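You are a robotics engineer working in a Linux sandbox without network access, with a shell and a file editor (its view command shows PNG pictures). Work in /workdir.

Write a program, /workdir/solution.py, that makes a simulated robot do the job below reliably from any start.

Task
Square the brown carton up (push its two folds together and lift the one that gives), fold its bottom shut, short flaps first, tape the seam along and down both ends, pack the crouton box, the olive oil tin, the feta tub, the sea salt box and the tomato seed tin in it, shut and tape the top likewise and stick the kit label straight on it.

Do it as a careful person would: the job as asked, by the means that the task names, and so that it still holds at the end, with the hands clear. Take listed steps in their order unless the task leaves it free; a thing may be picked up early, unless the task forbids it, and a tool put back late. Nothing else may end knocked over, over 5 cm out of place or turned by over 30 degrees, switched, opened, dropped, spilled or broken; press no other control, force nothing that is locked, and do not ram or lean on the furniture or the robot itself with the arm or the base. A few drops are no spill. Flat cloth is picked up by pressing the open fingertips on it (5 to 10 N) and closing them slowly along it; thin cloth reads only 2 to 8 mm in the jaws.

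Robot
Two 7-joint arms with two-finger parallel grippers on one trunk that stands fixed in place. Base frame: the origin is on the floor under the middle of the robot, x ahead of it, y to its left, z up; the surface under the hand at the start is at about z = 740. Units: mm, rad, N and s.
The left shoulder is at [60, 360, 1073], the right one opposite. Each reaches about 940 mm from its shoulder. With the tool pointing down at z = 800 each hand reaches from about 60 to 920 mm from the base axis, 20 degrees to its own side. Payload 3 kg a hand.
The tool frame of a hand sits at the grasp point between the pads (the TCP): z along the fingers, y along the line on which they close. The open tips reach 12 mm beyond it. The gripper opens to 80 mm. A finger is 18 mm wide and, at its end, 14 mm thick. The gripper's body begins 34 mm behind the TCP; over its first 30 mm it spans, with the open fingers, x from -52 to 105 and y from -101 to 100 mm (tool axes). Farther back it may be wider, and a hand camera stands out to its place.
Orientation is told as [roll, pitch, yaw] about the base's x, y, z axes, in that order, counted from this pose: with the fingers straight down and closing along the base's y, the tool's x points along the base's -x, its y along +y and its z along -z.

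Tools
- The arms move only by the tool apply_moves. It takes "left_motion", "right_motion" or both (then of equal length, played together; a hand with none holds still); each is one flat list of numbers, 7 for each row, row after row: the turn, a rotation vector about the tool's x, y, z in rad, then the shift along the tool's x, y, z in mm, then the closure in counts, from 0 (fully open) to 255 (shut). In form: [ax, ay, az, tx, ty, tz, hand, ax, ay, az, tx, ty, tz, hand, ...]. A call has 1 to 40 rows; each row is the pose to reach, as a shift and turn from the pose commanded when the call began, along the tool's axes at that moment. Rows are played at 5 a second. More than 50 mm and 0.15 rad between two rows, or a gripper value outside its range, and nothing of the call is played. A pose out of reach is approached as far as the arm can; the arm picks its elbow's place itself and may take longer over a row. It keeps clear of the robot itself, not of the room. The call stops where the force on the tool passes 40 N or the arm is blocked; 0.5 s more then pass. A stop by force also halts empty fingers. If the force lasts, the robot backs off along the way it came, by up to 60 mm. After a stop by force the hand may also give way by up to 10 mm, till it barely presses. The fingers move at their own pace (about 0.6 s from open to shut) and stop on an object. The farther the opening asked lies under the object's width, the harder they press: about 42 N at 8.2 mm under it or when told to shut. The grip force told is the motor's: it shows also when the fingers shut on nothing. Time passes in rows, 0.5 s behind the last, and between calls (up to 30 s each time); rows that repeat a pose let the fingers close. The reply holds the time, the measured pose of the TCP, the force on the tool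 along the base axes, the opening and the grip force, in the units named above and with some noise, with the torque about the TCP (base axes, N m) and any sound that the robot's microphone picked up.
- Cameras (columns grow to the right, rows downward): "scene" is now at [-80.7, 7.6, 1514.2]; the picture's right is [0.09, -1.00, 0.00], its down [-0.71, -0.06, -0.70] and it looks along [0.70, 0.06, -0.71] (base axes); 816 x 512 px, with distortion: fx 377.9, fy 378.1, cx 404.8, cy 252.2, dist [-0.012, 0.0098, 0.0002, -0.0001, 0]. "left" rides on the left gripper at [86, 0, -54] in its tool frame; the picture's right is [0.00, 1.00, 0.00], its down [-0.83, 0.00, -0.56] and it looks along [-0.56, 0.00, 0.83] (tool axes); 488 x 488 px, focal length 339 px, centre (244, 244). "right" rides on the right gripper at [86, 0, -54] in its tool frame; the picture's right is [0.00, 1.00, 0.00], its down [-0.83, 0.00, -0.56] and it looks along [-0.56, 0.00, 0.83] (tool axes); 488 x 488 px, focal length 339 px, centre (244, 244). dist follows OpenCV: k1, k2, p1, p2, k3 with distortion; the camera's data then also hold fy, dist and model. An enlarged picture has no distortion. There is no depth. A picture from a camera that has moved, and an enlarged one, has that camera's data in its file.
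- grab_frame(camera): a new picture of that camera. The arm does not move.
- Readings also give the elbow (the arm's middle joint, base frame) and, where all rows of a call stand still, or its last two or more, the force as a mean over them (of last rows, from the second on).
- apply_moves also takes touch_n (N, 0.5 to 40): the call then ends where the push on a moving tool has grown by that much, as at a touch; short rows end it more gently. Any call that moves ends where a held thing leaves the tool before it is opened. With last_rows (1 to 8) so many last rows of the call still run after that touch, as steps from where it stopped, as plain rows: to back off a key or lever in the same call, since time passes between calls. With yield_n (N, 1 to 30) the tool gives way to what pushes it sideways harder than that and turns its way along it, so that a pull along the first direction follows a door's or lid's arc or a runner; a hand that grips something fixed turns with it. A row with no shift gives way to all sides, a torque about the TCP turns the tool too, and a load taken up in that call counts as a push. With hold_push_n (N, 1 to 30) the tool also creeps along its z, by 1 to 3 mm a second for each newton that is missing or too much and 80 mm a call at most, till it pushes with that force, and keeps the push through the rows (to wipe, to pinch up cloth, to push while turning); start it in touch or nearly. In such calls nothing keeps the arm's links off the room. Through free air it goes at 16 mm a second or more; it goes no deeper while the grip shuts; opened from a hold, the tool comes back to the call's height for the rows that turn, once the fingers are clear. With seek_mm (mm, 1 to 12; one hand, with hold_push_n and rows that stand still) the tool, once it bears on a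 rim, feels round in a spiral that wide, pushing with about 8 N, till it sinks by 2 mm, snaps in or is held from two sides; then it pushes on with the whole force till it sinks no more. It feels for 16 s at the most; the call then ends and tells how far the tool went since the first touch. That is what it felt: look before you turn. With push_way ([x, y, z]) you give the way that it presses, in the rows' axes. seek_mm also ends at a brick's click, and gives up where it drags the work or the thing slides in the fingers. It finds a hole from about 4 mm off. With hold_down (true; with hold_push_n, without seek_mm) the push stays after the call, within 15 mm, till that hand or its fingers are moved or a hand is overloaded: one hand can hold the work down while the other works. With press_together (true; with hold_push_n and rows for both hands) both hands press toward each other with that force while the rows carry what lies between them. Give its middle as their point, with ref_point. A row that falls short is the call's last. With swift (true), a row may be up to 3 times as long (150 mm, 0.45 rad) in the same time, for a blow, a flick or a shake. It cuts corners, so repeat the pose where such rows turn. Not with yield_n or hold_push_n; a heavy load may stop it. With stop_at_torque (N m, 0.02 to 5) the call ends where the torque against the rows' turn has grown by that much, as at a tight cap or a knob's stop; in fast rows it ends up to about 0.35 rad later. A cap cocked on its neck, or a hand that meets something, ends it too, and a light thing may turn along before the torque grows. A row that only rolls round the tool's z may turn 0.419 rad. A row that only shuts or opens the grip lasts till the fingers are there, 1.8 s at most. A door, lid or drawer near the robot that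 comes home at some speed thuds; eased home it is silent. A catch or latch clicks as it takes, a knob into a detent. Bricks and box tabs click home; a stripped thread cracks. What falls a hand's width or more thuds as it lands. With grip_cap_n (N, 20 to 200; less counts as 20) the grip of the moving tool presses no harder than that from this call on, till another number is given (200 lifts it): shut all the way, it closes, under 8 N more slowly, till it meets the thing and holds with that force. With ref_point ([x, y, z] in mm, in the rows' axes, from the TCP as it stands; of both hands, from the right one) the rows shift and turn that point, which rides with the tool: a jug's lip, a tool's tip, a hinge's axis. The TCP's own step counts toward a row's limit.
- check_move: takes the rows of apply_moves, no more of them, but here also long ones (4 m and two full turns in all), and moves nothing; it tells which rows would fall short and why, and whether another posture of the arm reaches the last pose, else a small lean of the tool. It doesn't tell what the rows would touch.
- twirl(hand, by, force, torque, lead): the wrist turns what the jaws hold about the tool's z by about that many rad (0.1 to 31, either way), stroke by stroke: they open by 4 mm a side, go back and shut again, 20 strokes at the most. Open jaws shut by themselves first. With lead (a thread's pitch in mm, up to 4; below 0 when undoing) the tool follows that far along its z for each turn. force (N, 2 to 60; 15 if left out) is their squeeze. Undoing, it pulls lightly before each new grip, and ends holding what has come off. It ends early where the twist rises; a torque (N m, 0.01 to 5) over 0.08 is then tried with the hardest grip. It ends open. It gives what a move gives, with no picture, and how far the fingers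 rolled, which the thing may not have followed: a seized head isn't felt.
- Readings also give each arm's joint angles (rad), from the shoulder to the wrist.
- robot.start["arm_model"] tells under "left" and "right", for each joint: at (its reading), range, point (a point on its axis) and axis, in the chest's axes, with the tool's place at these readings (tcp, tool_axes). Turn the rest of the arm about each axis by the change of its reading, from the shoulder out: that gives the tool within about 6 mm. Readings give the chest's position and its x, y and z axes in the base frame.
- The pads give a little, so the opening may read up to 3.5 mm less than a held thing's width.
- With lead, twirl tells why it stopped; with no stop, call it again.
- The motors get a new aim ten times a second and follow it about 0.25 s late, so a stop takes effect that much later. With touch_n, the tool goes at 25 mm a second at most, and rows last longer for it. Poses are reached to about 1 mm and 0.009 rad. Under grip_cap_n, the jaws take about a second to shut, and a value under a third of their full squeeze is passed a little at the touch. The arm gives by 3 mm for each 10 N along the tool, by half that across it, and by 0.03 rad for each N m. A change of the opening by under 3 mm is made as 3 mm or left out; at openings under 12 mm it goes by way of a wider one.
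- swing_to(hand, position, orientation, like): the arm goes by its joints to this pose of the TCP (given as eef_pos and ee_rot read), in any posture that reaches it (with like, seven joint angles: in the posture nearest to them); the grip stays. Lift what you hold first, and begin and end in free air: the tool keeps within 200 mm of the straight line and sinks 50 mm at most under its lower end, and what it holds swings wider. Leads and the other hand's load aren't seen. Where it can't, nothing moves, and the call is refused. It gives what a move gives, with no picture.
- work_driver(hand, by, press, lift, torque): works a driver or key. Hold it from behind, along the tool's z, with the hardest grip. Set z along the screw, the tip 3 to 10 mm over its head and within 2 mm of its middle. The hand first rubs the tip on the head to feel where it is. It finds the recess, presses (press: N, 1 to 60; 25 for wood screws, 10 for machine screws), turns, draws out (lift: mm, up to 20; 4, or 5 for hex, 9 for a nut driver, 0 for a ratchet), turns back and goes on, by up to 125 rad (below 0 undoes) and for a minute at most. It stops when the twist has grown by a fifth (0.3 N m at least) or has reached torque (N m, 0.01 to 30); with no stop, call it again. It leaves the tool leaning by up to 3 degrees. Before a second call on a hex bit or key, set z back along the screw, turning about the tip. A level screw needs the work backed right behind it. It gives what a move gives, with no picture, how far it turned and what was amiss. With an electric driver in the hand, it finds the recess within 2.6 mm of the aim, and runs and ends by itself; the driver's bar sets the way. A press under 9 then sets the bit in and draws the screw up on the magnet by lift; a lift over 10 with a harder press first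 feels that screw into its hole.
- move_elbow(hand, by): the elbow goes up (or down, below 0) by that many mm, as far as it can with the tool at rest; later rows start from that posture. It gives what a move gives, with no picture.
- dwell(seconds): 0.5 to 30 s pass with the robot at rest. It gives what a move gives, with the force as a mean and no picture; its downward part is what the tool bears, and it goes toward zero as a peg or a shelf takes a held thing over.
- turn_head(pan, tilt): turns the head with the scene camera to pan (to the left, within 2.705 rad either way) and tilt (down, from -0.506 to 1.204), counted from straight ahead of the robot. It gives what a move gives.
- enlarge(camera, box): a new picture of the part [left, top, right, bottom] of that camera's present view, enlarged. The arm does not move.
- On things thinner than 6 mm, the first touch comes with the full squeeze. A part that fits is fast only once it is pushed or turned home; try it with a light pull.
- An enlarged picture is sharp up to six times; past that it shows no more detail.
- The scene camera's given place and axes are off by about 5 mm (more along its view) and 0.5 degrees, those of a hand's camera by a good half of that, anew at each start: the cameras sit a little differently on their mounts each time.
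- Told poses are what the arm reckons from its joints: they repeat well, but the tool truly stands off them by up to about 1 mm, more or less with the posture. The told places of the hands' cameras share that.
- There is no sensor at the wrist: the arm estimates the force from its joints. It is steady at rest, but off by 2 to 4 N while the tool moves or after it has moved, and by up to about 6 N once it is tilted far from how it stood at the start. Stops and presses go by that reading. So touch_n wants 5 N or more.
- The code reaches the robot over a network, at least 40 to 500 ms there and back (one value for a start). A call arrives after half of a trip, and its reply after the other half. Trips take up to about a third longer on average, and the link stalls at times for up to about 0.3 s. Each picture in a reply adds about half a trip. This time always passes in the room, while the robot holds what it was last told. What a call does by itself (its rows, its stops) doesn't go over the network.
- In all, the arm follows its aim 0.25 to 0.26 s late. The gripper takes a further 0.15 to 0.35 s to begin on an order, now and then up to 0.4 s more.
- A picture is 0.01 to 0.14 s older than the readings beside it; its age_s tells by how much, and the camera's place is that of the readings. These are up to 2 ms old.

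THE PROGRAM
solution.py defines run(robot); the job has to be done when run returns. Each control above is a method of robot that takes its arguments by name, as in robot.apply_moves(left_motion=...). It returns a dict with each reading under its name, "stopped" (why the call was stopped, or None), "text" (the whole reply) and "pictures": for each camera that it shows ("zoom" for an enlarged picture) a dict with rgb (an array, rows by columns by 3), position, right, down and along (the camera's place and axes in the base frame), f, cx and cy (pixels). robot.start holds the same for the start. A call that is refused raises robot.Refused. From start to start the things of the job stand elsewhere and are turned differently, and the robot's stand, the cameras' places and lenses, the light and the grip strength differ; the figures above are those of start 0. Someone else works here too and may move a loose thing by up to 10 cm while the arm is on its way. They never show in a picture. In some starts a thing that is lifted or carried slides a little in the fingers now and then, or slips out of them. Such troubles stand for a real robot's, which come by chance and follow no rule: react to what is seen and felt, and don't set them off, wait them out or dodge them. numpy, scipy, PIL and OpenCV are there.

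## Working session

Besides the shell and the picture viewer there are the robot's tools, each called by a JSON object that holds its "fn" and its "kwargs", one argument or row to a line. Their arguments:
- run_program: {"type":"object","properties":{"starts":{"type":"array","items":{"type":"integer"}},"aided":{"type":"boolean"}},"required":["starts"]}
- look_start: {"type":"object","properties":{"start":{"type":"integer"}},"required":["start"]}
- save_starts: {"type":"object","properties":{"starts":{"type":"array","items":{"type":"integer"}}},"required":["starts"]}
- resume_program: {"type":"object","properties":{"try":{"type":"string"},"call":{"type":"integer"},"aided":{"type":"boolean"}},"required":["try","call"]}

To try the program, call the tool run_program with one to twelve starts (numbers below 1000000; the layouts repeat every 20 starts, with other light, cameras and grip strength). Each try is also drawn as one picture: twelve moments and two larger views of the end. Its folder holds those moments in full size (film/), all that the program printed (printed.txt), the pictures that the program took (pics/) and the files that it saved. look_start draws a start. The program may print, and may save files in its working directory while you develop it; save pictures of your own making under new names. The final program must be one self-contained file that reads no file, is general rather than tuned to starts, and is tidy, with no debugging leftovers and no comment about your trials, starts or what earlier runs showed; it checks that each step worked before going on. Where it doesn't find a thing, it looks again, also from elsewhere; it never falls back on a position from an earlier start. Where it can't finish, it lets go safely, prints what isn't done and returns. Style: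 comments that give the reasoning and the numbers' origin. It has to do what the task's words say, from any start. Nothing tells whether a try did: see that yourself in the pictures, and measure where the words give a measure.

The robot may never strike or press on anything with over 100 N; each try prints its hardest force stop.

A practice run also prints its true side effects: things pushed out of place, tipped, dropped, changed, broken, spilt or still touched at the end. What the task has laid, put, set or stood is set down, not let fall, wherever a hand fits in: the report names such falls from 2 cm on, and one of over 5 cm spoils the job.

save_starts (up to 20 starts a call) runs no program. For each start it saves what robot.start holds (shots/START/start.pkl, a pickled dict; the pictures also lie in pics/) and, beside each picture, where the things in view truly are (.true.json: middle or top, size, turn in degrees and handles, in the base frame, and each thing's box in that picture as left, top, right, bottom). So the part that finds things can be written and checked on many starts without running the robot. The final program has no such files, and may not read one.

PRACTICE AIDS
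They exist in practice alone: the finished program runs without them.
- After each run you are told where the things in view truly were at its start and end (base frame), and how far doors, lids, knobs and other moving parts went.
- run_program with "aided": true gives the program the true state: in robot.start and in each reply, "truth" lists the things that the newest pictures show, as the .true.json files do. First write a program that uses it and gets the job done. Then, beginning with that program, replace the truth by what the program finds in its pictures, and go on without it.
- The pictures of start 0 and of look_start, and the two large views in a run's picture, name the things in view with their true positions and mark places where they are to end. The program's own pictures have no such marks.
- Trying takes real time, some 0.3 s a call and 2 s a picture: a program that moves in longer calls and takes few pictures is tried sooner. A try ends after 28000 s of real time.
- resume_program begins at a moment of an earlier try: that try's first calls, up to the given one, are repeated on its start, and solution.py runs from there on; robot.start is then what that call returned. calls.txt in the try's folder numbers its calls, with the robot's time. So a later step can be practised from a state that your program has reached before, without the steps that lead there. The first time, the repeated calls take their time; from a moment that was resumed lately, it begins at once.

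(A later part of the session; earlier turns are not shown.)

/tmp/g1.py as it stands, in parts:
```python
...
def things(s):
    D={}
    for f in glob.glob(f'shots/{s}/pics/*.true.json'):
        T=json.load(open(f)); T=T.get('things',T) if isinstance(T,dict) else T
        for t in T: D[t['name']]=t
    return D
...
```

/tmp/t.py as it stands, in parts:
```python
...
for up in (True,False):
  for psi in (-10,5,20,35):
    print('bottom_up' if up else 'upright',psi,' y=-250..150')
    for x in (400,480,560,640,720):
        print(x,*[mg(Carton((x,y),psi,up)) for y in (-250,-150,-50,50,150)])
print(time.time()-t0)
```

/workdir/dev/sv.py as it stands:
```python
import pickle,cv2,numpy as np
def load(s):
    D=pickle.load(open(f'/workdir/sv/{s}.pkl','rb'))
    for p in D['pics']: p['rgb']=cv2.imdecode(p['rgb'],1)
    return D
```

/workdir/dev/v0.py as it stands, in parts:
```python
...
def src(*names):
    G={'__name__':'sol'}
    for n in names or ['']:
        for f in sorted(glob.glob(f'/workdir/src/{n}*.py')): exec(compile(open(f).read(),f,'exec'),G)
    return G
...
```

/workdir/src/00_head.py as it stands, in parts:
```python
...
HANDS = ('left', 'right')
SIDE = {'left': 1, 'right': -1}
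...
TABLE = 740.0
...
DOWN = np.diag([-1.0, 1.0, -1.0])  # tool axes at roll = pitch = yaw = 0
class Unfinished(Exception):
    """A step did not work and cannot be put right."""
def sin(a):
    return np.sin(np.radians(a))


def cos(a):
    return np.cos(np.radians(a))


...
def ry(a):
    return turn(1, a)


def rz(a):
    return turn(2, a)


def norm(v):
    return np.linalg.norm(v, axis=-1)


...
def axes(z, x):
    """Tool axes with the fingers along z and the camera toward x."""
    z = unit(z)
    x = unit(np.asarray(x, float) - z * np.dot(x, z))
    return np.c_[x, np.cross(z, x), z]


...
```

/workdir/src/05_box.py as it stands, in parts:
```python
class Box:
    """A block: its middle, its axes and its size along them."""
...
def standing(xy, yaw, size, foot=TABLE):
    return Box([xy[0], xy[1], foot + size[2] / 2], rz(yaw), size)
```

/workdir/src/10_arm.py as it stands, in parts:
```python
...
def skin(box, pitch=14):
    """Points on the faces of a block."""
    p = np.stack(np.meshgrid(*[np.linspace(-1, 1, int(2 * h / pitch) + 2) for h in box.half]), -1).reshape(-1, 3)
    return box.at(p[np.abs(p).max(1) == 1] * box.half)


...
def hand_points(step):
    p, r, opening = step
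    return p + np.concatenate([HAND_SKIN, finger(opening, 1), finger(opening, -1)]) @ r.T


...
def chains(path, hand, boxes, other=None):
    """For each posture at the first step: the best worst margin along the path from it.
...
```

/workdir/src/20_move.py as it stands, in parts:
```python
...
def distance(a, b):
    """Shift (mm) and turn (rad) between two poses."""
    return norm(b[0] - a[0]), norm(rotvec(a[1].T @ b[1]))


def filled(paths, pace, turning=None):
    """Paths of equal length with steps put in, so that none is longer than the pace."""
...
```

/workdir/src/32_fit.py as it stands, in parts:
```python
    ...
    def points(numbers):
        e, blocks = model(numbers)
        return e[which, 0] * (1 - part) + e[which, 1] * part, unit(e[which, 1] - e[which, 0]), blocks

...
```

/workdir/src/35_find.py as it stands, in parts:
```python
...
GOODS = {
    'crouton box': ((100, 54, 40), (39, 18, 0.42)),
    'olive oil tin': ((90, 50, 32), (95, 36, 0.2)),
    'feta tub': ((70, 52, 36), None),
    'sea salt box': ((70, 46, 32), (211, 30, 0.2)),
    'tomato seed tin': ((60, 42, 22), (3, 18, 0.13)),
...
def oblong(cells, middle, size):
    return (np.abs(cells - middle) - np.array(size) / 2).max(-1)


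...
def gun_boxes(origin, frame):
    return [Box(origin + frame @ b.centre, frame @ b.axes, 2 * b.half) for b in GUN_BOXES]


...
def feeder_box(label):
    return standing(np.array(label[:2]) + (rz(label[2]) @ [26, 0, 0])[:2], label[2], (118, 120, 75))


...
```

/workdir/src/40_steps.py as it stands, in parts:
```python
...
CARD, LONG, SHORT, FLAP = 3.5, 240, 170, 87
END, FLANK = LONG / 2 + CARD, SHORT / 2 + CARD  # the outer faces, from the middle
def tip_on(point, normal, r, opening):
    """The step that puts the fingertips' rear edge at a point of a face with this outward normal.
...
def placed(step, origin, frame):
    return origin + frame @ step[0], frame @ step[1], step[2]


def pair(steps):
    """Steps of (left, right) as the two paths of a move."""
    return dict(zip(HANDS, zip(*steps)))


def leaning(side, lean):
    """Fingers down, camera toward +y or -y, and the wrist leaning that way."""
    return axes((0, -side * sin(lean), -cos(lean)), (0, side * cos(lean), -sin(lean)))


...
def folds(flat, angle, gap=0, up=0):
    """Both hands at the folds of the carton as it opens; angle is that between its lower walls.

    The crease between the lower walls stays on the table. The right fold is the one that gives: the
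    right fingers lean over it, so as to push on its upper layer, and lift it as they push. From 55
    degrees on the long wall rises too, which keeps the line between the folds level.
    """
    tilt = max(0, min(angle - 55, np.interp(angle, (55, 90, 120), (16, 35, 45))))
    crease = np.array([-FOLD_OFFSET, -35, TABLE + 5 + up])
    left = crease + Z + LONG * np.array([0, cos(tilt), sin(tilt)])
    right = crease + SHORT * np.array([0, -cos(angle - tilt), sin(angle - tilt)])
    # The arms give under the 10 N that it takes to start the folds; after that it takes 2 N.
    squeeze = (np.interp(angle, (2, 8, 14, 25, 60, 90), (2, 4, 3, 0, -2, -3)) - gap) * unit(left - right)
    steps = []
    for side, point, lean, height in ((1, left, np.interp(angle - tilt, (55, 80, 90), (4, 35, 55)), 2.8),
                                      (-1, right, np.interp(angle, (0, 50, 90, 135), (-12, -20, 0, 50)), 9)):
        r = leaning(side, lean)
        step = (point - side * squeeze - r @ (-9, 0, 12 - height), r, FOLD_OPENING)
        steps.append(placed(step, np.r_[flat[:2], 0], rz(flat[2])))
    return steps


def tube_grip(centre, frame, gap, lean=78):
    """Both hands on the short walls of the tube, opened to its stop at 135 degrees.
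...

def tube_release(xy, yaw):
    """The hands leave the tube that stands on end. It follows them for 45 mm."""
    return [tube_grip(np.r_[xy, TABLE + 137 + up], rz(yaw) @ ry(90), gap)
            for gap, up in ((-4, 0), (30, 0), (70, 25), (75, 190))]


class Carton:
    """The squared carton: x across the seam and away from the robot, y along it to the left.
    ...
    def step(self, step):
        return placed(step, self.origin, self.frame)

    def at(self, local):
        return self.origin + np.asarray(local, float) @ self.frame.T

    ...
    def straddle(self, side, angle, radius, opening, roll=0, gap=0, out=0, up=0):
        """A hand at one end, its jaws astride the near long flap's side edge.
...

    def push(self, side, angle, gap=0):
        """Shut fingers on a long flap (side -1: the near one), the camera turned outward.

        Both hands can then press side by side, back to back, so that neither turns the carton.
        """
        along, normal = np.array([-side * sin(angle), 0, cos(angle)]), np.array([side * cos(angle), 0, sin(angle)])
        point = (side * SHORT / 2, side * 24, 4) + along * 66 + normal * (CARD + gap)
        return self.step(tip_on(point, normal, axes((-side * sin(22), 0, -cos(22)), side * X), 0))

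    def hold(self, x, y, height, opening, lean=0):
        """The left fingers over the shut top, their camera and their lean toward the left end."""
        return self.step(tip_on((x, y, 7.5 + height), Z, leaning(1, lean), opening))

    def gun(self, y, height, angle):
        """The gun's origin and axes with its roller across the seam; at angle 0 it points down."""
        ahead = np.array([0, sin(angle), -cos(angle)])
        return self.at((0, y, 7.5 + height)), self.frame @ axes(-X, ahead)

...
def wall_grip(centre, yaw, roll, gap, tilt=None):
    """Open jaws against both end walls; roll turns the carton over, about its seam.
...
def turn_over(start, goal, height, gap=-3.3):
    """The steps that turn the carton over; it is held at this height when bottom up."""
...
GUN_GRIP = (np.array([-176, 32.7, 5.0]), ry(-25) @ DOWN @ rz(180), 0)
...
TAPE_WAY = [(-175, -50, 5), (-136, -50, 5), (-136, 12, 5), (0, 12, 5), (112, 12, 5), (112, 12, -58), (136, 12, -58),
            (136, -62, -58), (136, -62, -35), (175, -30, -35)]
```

```bash
cd /workdir; python - <<'E'
s=open('src/40_steps.py').read()
a=s.index('    def push('); b=s.index('    def hold(')
s=s[:a]+'''    def push(self, side, angle, gap=0):
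        """Shut fingers on a long flap, 60 mm from its hinge: the right hand's on the near one (side -1).

        The hands stand back to back, as close as they can, so that their pushes hardly turn the carton.
        """
        along, normal = np.array([-side * sin(angle), 0, cos(angle)]), np.array([side * cos(angle), 0, sin(angle)])
        point = (side * (SHORT / 2 + 14), side * 32, 4) + along * 60 + normal * (CARD + gap)
        return self.step(tip_on(point, Z, leaning(side, 15), 0))

'''+s[b:]
open('src/40_steps.py','w').write(s)
E
sed -i 's/for psi in (-10,5,20,35)/for psi in (0,10,20,30)/; s/for x in (400,480,560,640,720)/for x in (430,490,550,610,670,730)/; s/(-250,-150,-50,50,150)/(-240,-160,-80,0,80,160)/' /tmp/t.py; ./py /tmp/t.py
cat > /tmp/u.py <<'E'
from v0 import *
G=src('00','05','10','20','40','45'); globals().update(G)
c=Carton((550,0),20,True)
def P(s): return np.r_[hand_points(s),s[0]+WRIST_SKIN@s[1].T]
for a in (0,30,60,90): print(a,cdist(P(c.push(1,a)),P(c.push(-1,90))).min())
E
./py /tmp/u.py
```

```text
bottom_up 0  y=-250..150
430 -0.41fr   0.05tp   0.02tp   0.03tp   0.09stl -1.00tp 
490 -0.41fr   0.19tp   0.16tp   0.17tp  -1.00tp  -1.00tp 
550 -1.00pl   0.34tp   0.31tp   0.32tp  -1.00tp  -1.00tp 
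610 -1.00pl  -1.00pl   0.38stl  0.41tp  -1.00tp  -1.00tp 
670 -1.00pl  -1.00pl  -1.00pl  -1.00pl  -1.00tp  -1.00tp 
730 -1.00stl -1.00pl  -1.00pl  -1.00pl  -1.00pl  -1.00pl 
bottom_up 10  y=-250..150
430 -0.41fr   0.16tp   0.14tp   0.15tp  -1.00stl -1.00stl
490 -0.41fr   0.29tp   0.29tp   0.12stl  0.10stl -1.00tp 
550 -0.41fr   0.42stl  0.36stl  0.26stl  0.28stl -1.00tp 
610 -1.00pl   0.34stl  0.38stl  0.42tp   0.32tp  -1.00tp 
670 -1.00pl  -1.00pl  -1.00pl   0.38stl -1.00tp  -1.00tp 
730 -1.00pl  -1.00pl  -1.00pl  -1.00pl  -1.00pl  -1.00pl 
bottom_up 20  y=-250..150
430 -0.39fr   0.13stl  0.13stl  0.08stl -1.00stl -1.00stl
490 -0.39fr   0.26stl  0.28stl  0.25stl  0.13stl -1.00stl
550 -0.39fr   0.39stl  0.43stl  0.31stl  0.12stl  0.15stl
610 -1.00pl   0.48fl   0.46stl  0.35stl  0.28stl -1.00tp 
670 -1.00pl  -1.00pl   0.38stl  0.38stl  0.42stl -1.00tp 
730 -1.00str -1.00pl  -1.00pl  -1.00pl  -1.00fr  -1.00tp 
bottom_up 30  y=-250..150
430 -1.00fl  -1.00fl   0.00stl -1.00stl -1.00stl -1.00stl
490 -1.00fl  -1.00fl   0.09stl  0.10stl  0.09stl  0.03stl
550 -1.00fl   0.09fl   0.21stl  0.26stl  0.26stl  0.14stl
610  0.01fr   0.20fl   0.32stl  0.39stl  0.34stl  0.15stl
670 -1.00str -1.00fr  -1.00fr  -1.00fr  -1.00fr  -1.00str
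730 -1.00str -1.00str -1.00str -1.00str -1.00str -1.00str
upright 0  y=-250..150
430 -1.00tp  -1.00tp  -0.97tp  -0.78tp  -1.00tp  -1.00tp 
490  0.14tp   0.09tp   0.12tp   0.13tp  -1.00tp  -1.00tp 
550 -1.00pl   0.12tp   0.14tp   0.20tp  -1.00tp  -1.00tp 
610 -1.00pl  -1.00pl   0.16tp   0.21tp  -1.00tp  -1.00tp 
670 -1.00pl  -1.00pl  -1.00pl  -1.00tp  -1.00tp  -1.00tp 
730 -1.00pl  -1.00pl  -1.00pl  -1.00pl  -1.00pl  -1.00pl 
upright 10  y=-250..150
430  0.03tp   0.06tp   0.08tp   0.11tp  -1.00stl -1.00tp 
490  0.18tp   0.17tp   0.11tp   0.14tp   0.10stl -1.00tp 
550  0.28tp   0.20tp   0.14tp   0.15tp   0.21tp  -1.00tp 
610 -1.00pl   0.22tp   0.17tp   0.17tp  -1.00tp  -1.00tp 
670 -1.00pl  -1.00pl   0.21tp   0.20tp  -1.00tp  -1.00tp 
730 -1.00pl  -1.00pl  -1.00pl  -1.00pl  -1.00pl  -1.00tp 
upright 20  y=-250..150
430 -1.00stl -1.00stl  0.10stl  0.09stl  0.10stl -1.00stl
490  0.06stl  0.14stl  0.19tp   0.14tp   0.15tp  -1.00stl
550  0.19stl  0.28stl  0.22tp   0.17tp   0.17tp  -1.00tp 
610 -1.00inl  0.33tp   0.26tp   0.21tp   0.21tp  -1.00tp 
670 -1.00pl  -1.00pl   0.31tp   0.27tp   0.25tp  -1.00tp 
730 -1.00str -1.00str -1.00pl  -1.00pl  -1.00tp  -1.00str
upright 30  y=-250..150
430 -1.00stl -1.00stl -1.00stl -1.00stl -1.00stl -1.00stl
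490 -1.00stl -1.00stl -1.00stl  0.08stl  0.10stl  0.15stl
550 -1.00stl -1.00stl  0.08stl  0.21stl  0.23tp   0.22tp 
610 -1.00inl  0.10stl  0.21stl  0.33tp   0.29tp   0.26stl
670 -1.00str -1.00str  0.34stl  0.41tp   0.38tp  -1.00str
730 -1.00str -1.00str -1.00str -1.00str -1.00str -1.00str
21.205046892166138
0 51.17620802930845
30 43.78756668847295
60 38.58460107973371
90 39.00114934078397
```

```bash
cd /workdir; python - <<'E'
s=open('src/40_steps.py').read()
s=s.replace("angle is that between its lower walls.","angle is that inside the folds.").replace("side * 32, 4)","side * 28, 4)")
a=s.index('    def push(')
s=s[:a]+'''    def folding(self, side):
        """The way of a hand while it holds the short flaps down and bends the near long flap over them."""
        down = lambda *roll, **more: self.straddle(side, 89.5, 22.5, 0, *roll, **more)
        way = [self.straddle(side, 0, 35, 24, gap=35, up=110), self.straddle(side, 0, 35, 24, gap=35), down(), down(38)]
        if side < 0:
            return way + [down(34, up=25, out=50)]
        return way + [down(34, up=42), down(54, up=42), down(54, up=42, out=50)]

'''+s[a:]
open('src/40_steps.py','w').write(s)
E
cat > src/45_plan.py <<'E'


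# ---------------------------------------------------------------------------------------------
# Choosing where to work

ROOM_NEEDED = 14  # between a hand and a thing: twice what the pictures and the arm may be off
WRIST_SKIN = np.array([(48 * cos(a), 48 * sin(a), z) for a in range(0, 360, 20) for z in range(-240, -110, 20)])


def underside(steps, boxes=()):
    """The lowest points, one for each 8 mm square, of the hands at the steps and of the blocks."""
    p = np.concatenate([np.r_[hand_points(s), s[0] + WRIST_SKIN @ s[1].T] for s in steps] + [skin(b) for b in boxes])
    p = p[p[:, 2].argsort()]
    return p[np.unique((p[:, :2] / 8).round(), axis=0, return_index=True)[1]]


def spread_out(points, places):
    """Points given about the origin, at each of the places (x, y, yaw)."""
    return points @ np.swapaxes(rz(places[:, 2]), 1, 2) + np.c_[places[:, :2], 0 * places[:, 2]][:, None]


def grid_of(xs, ys, yaws):
    return np.array(list(itertools.product(xs, ys, yaws)), float)


def flat_block(flat):
    return standing(flat, flat[2], (275, 413, 13))


def margin(paths):
    """The least margin of the arms along paths, given as pairs of a hand and its steps."""
    least = 1
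    for hand, path in paths:
        found = chains(filled([path], 80, 0.3)[0], hand, ())[1]
        least = min(least, found.max() if len(found) else -1)
        if least < 0:
            break
    return least


def shutting_paths(c):
    yield 'left', [c.push(1, 0, 30), c.push(1, 90)]
    yield 'right', [placed(GUN_GRIP, *c.gun(*way)) for way in TAPE_WAY]
    yield from ((h, c.folding(SIDE[h])) for h in HANDS)


class Room:
    """What stands on the table, as lists of blocks by name, and the choice of places between it."""

    def __init__(self, things, front):
        self.things, self.front = things, front

    def blocks(self, *without):
        return [b for name, boxes in self.things.items() if name not in without for b in boxes]

    def crowding(self, points, places, need=ROOM_NEEDED):
        """For each thing, by how much it is too near to the points at each of the places."""
        short = {}
        for name, boxes in self.things.items():
            gap = np.full(len(places), float(need))
            for box in boxes:
                low = points[points[:, 2] < box.at(Box.CORNERS * box.half)[:, 2].max() + need]
                if len(low):
                    close = np.flatnonzero(norm(places[:, :2] - box.centre[:2])
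                                           < norm(low[:, :2]).max() + norm(box.half) + need)
                    for i in np.array_split(close, len(close) // 100 + 1):
                        gap[i] = np.minimum(gap[i], box.distance(spread_out(low, places[i])).min(1, initial=need))
            short[name] = need - gap
        return short

    def price(self, points, places, cleared=(), need=ROOM_NEEDED):
        """What too little room costs, and which goods are in the way. Setting one aside costs 100."""
        short = {name: s for name, s in self.crowding(points, places, need).items() if name not in cleared}
        cost = sum(np.where(s > 3, 100, 10 * s) if name in GOODS else 15 * s + 3 * s * s for name, s in short.items())
        return cost, lambda i: {name for name, s in short.items() if name in GOODS and s[i] > 3}

    def overhang(self, places, size):
        """The cost of standing with a footprint of this size within 15 mm of the table's edge."""
        depth = size[0] / 2 * cos(places[:, 2]) + size[1] / 2 * np.abs(sin(places[:, 2]))
        return 20 * np.maximum(0, self.front + 15 + depth - places[:, 0])

    @staticmethod
    def cheapest(places, cost, paths):
        """The best place and its cost; less margin in the joints than 0.2 rad costs as well."""
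        best, least = None, np.inf
        for i in np.argsort(cost)[:150]:
            if cost[i] >= least:
                break
            m = margin(paths(places[i]))
            if m > 0.03 and cost[i] + 600 * max(0, 0.2 - m) < least:
                best, least = i, cost[i] + 600 * max(0, 0.2 - m)
        if best is None:
            raise Unfinished('there is no room on the table to work in')
        return best, least

    def for_squaring(self, flat, cleared):
        """Where to square the carton, which can be slid there, and the goods that are in the way."""
        places = np.r_[[flat], flat * (1, 1, 0) + grid_of(range(-200, 61, 20), range(-120, 221, 20),
                                                          np.unique([-8, 0, 8, round(flat[2])]))]
        way = norm((places - flat) * (1, 1, 2))
        steps = [s for angle in (2, 20, 55, 75, 100, 126) for s in folds((0, 0, 0), angle)]
        cost, hinder = self.price(underside(steps + folds((0, 0, 0), 2, gap=9)), places, cleared)
        cost += 0.3 * way + 30 * (way > 0) + self.overhang(places, (130, 413))
        # On its way the carton may come no closer to anything than 8 mm, or than it lies now.
        rim, swept = np.array([p for p in skin(flat_block(np.zeros(3))) if p[2] > TABLE + 12]), {}
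        rim = rim[oblong(rim[:, :2], 0, (275, 413)) > -1]
        now = self.crowding(rim, places[:1], 8)
        for part in (0.2, 0.4, 0.7, 1):
            for name, s in self.crowding(rim, flat + (places - flat) * part, 8).items():
                swept[name] = np.maximum(swept.get(name, 0), s - now[name] - 1)
        cost += sum(100 * (s > 0) if name in GOODS else 60 * s for name, s in swept.items() if name not in cleared)
        i, least = self.cheapest(places, cost, lambda p: pair([folds(p, a) for a in (2, 55, 90, 126)]).items())
        return places[i], hinder(i) | {name for name in GOODS if name in swept and swept[name][i] > 0}, least

    def for_carton(self, height, bottom_up, cleared):
        """Where the carton is to stand before or after it is turned over with a grip at this height."""
        places = grid_of(range(470, 691, 20), range(-240, 141, 20), range(0, 31, 5))
        c = Carton((0, 0), 0, bottom_up)
        roll, level = (0, height) if bottom_up else (180, 2 * TABLE + 190 - height)
        steps = [s for gap in (0, 20) for s in wall_grip(Z * level, 0, roll, gap)]
        boxes = [standing((0, 0), 0, (200, 262, 10)), standing((0, 0), 0, (310, 250, 10), TABLE + 180)]
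        cost, hinder = self.price(underside(steps, boxes), places, cleared)
        # By the time that the top is shut the goods are inside, and for the tape the gun is in the hand.
        gone = set(cleared) if bottom_up else set(GOODS)
        cost += self.price(underside(c.folding(1) + c.folding(-1) + [c.push(1, 0, 30)]), places, gone)[0]
        guns = [c.gun(*way) for way in TAPE_WAY]
        cost += self.price(underside([placed(GUN_GRIP, *g) for g in guns], [b for g in guns for b in gun_boxes(*g)]),
                           places, gone | {'tape gun'})[0]
        # The arms have most freedom with the carton about here.
        cost += norm((places - (575, -60, 18)) * (0.25, 0.1, 1.5)) + self.overhang(places, (2 * FLANK, 2 * END))

        def paths(p):
            there = Carton(p[:2], p[2], bottom_up)
            yield from shutting_paths(there)
            yield from pair(turn_over(there, there, height)).items()

        i, least = self.cheapest(places, cost, paths)
        return Carton(places[i, :2], places[i, 2], bottom_up), hinder(i), least

    def for_tube(self, goal, cleared):
        """Where to stand the tube on end, before it is squared and carried to its goal."""
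        places = np.r_[goal.xy, 0] + grid_of(range(-80, 81, 20), range(-100, 101, 20), range(20, 51, 10))
        c = Carton((0, 0), -44, True)
        boxes = [standing((0, 0), -44, (200, 300, 10)), standing((0, 0), -45, (130, 375, 10))]
        cost, hinder = self.price(underside([s for steps in tube_release((0, 0), 0) for s in steps], boxes), places, cleared)
        cost += norm((places - np.r_[goal.xy, 45]) * (0.2, 0.2, 1)) + self.overhang(places - (0, 0, 44), (200, 300))
        i, least = self.cheapest(places, cost, lambda p: pair(tube_turn(p[:2], p[2]) + tube_release(p[:2], p[2])).items())
        return places[i], hinder(i), least

    def plan(self, flat):
        """All the places of the job, and the goods that have to be set aside first."""
        flat, cleared, total = self.for_squaring(flat, set())
        options = []
        for height in (850, 865, 880):
            second, more, cost = self.for_carton(height, False, cleared)
            first, most, further = self.for_carton(height, True, cleared | more)
            options.append((cost + further, height, first, second, cleared | more | most))
        cost, height, first, second, cleared = min(options, key=lambda o: o[0])
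        tube, more, further = self.for_tube(first, cleared)
        return flat, tube, first, second, height, cleared | more, (total, cost, further)
E
python - <<'E'
s=open('/workdir/src/40_steps.py').read()
a=s.index('def tube_release(')
s=s[:a]+'''def tube_turn(xy, yaw):
    """The tube is stood on end in the air, bottom flaps up. Its corners sweep a radius of 220 mm."""
    return [tube_grip(np.r_[xy, TABLE + 290], rz(yaw * u) @ ry(90 * u), -4) for u in np.linspace(0, 1, 7)]


'''+s[a:]
open('/workdir/src/40_steps.py','w').write(s)
E
cat > dev/vplan.py <<'E'
from v0 import *
G=src('00','05','10','20','30','32','35','40','45'); globals().update(G)
W=pickle.load(open('/workdir/sv/found.pkl','rb'))
def room(s):
    w=W[s]; t={n:[standing(c,y,GOODS[n][0])] for n,(c,y) in w['goods'].items()}
    t['tape gun']=gun_boxes(*w['gun']); t['feeder']=[feeder_box(w['label']),standing(w['label'],w['label'][2],(116,78,3),TABLE+73)]; t['leaflet']=[Box(*w['leaf'])]
    return Room(t,w['front'])
if __name__=='__main__':
  for s in map(int,sys.argv[1:]) if sys.argv[1:] else range(20):
    t0=time.time(); flat,tube,a,b,h,cl,c=room(s).plan(W[s]['flat'])
    print(s,'slide',np.round(flat-W[s]['flat']).astype(int),'tube',tube.astype(int),'P1',a.xy.astype(int),a.yaw,'P2',b.xy.astype(int),b.yaw,h,[n[:4] for n in cl],np.round(c).astype(int),'%.0fs'%(time.time()-t0))
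E
./py dev/vplan.py
```

```text
(no output)
```

```bash
cd /workdir; sed -i "s/^G=src(\(.*\)); globals().update(G)/MAIN=__name__=='__main__'; G=src(\1); globals().update(G)/; s/^if __name__=='__main__':/if MAIN:/" dev/vplan.py; ./py dev/vplan.py
```

```text
0 slide [40 40 14] tube [550   0  40] P1 [590   0] 25.0 P2 [610   0] 20.0 850 [] [49 24  9] 14s
1 slide [20  0  0] tube [550 -20  40] P1 [570 -40] 20.0 P2 [570 -40] 20.0 850 [] [36 10  8] 16s
2 slide [-80 -40   0] tube [530 -80  40] P1 [570 -60] 20.0 P2 [570 -60] 20.0 850 [] [80  6 10] 13s
3 slide [0 0 0] tube [530 -40  40] P1 [570   0] 20.0 P2 [570 -40] 25.0 850 [] [15 18 12] 14s
4 slide [0 0 8] tube [510 -60  30] P1 [550 -60] 15.0 P2 [ 530 -120] 20.0 850 [] [43 21 17] 14s
5 slide [0 0 0] tube [550  40  40] P1 [550  40] 10.0 P2 [550  80] 10.0 850 [] [15 36  5] 18s
6 slide [ 0 20 -6] tube [530 -40  40] P1 [610 -60] 20.0 P2 [570 -40] 25.0 850 ['crou'] [137  20  17] 15s
7 slide [  0  40 -17] tube [570  60  30] P1 [610  20] 20.0 P2 [570  60] 25.0 850 ['crou'] [246  28  19] 15s
8 slide [  0 -20  -9] tube [550 -60  40] P1 [570 -60] 15.0 P2 [590 -60] 20.0 850 [] [38  9  6] 14s
9 slide [-120    0  -17] tube [530  60  30] P1 [590  80] 20.0 P2 [590 140] 20.0 850 [] [87 35 20] 15s
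10 slide [-140   60   -8] tube [ 590 -160   30] P1 [ 570 -160] 15.0 P2 [ 570 -120] 15.0 850 ['feta', 'toma'] [276  19  16] 13s
11 slide [-40 -20  -8] tube [490 -40  40] P1 [550 -60] 15.0 P2 [530 -60] 25.0 850 [] [58 25 30] 16s
12 slide [0 0 0] tube [590 -40  30] P1 [570 -40] 15.0 P2 [610 -20] 25.0 850 [] [ 8 26 16] 15s
13 slide [0 0 0] tube [ 530 -120   40] P1 [ 570 -120] 20.0 P2 [ 570 -120] 20.0 850 ['crou'] [100  14   9] 11s
14 slide [-40   0   0] tube [510 -40  40] P1 [570 -60] 20.0 P2 [590 -80] 20.0 850 [] [42 11 14] 12s
15 slide [-60 -40 -15] tube [530 -60  40] P1 [530 -60] 20.0 P2 [570   0] 30.0 850 [] [53 31  5] 12s
16 slide [-20  20 -12] tube [590 -40  30] P1 [590 -40] 20.0 P2 [590 -40] 20.0 850 [] [41 10 15] 14s
17 slide [-80  20   0] tube [530 -60  40] P1 [570 -60] 20.0 P2 [570 -60] 20.0 850 [] [55  6  9] 14s
18 slide [-120   20  -13] tube [530  40  40] P1 [590  40] 20.0 P2 [610  20] 20.0 850 ['crou'] [167  23  13] 14s
19 slide [0 0 0] tube [590  80  30] P1 [590  60] 20.0 P2 [610  80] 20.0 850 [] [ 0 30 16] 14s
```

```bash
cd /workdir
cat > /tmp/t.py <<'E'
from vplan import *
for s in range(20):
    R=room(s); o=[]
    for n in GOODS:
        b=R.things.pop(n)[0]; best=[]
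        for yaw in (0,180):
          for sh in (0,-10,10):
            st=(b.at((sh,0,b.half[2]-2)),b.axes@rz(yaw)@DOWN,2*b.half[1]+12)
            P=hand_points(st); g={k:min(x.distance(P).min() for x in v) for k,v in R.things.items()}; k=min(g,key=g.get); best.append((g[k],k))
        g,k=max(best)
        if g<10: o.append('%s %.0f %s'%(n[:4],g,k[:4]))
    print(s,*o,sep=' | ')
E
./py /tmp/t.py
```

```text
0
1
2 | sea  -11 feed
3 | feta -3 leaf
4 | feta 4 feed | sea  -11 feed
5 | feta 4 feed
6
7 | feta 2 feed
8 | oliv -0 feed | feta 4 feed
9 | sea  -11 feed
10 | crou -3 feed
11
12 | oliv -11 feed | sea  -11 feed
13 | sea  -11 feed
14
15 | oliv 10 sea 
16
17
18 | sea  5 feed
19 | feta -7 feed
```

```bash
cd /workdir; ls runs/064_start0/pics | head -8; df -h . | tail -1; du -sh runs; cat runs/064_start0/pics/$(ls runs/064_start0/pics | grep json | tail -1) | head -c 600; echo; grep -n -i "refus" runs/*/calls.txt | head -3; tail -22 solution.py
```

```text
000_left.json
000_left.png
000_right.json
000_right.png
000_scene.json
000_scene.png
003_scene.json
003_scene.png
/dev/vda        252G  2.7G   79G   4% /
1.1G	runs
{"position": [466.6, -189.3, 1141.4], "right": [0.0009, 1.0, 0.0021], "down": [0.7391, -0.0021, 0.6737], "along": [0.6737, 0.0009, -0.7391], "f": 339.4, "cx": 244.0, "cy": 244.0, "age_s": 0.035}
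            views += [eyes.hand(h) for h in HANDS]
        eyes.mounts, marks = calibrate(views)
        eyes.tints = tints(views)
        for v in views:
            v.tint(eyes.tints[v.camera])
        self.views = views

STATE=None
UNTIL=None

import pickle
def run(robot):
    j=Job(robot); Job.__init__
    global calibrate
    calibrate=lambda v:({},None)
    j.survey(); out=[]
    for v in j.views:
        out.append(dict(rgb=cv2.imencode('.png',v.rgb)[1],f=v.f,cx=v.centre[0],cy=v.centre[1],position=v.told[0],right=v.told[1][:,0],down=v.told[1][:,1],along=v.told[1][:,2],tag=v.camera,screen=cv2.imencode('.png',v.screen.astype(np.uint8))[1]))
    pickle.dump(out,open('survey2.pkl','wb'))
    if robot.start['right_eef_pos'][0]>406.7 and robot.start['right_eef_pos'][0]<406.9:
        for d in (-100,-700):
            r=robot.check_move(left_motion=[0,0,0,d/2,0,0,0,0,0,0,d,0,0,0]); print({k:v for k,v in r.items()})
```

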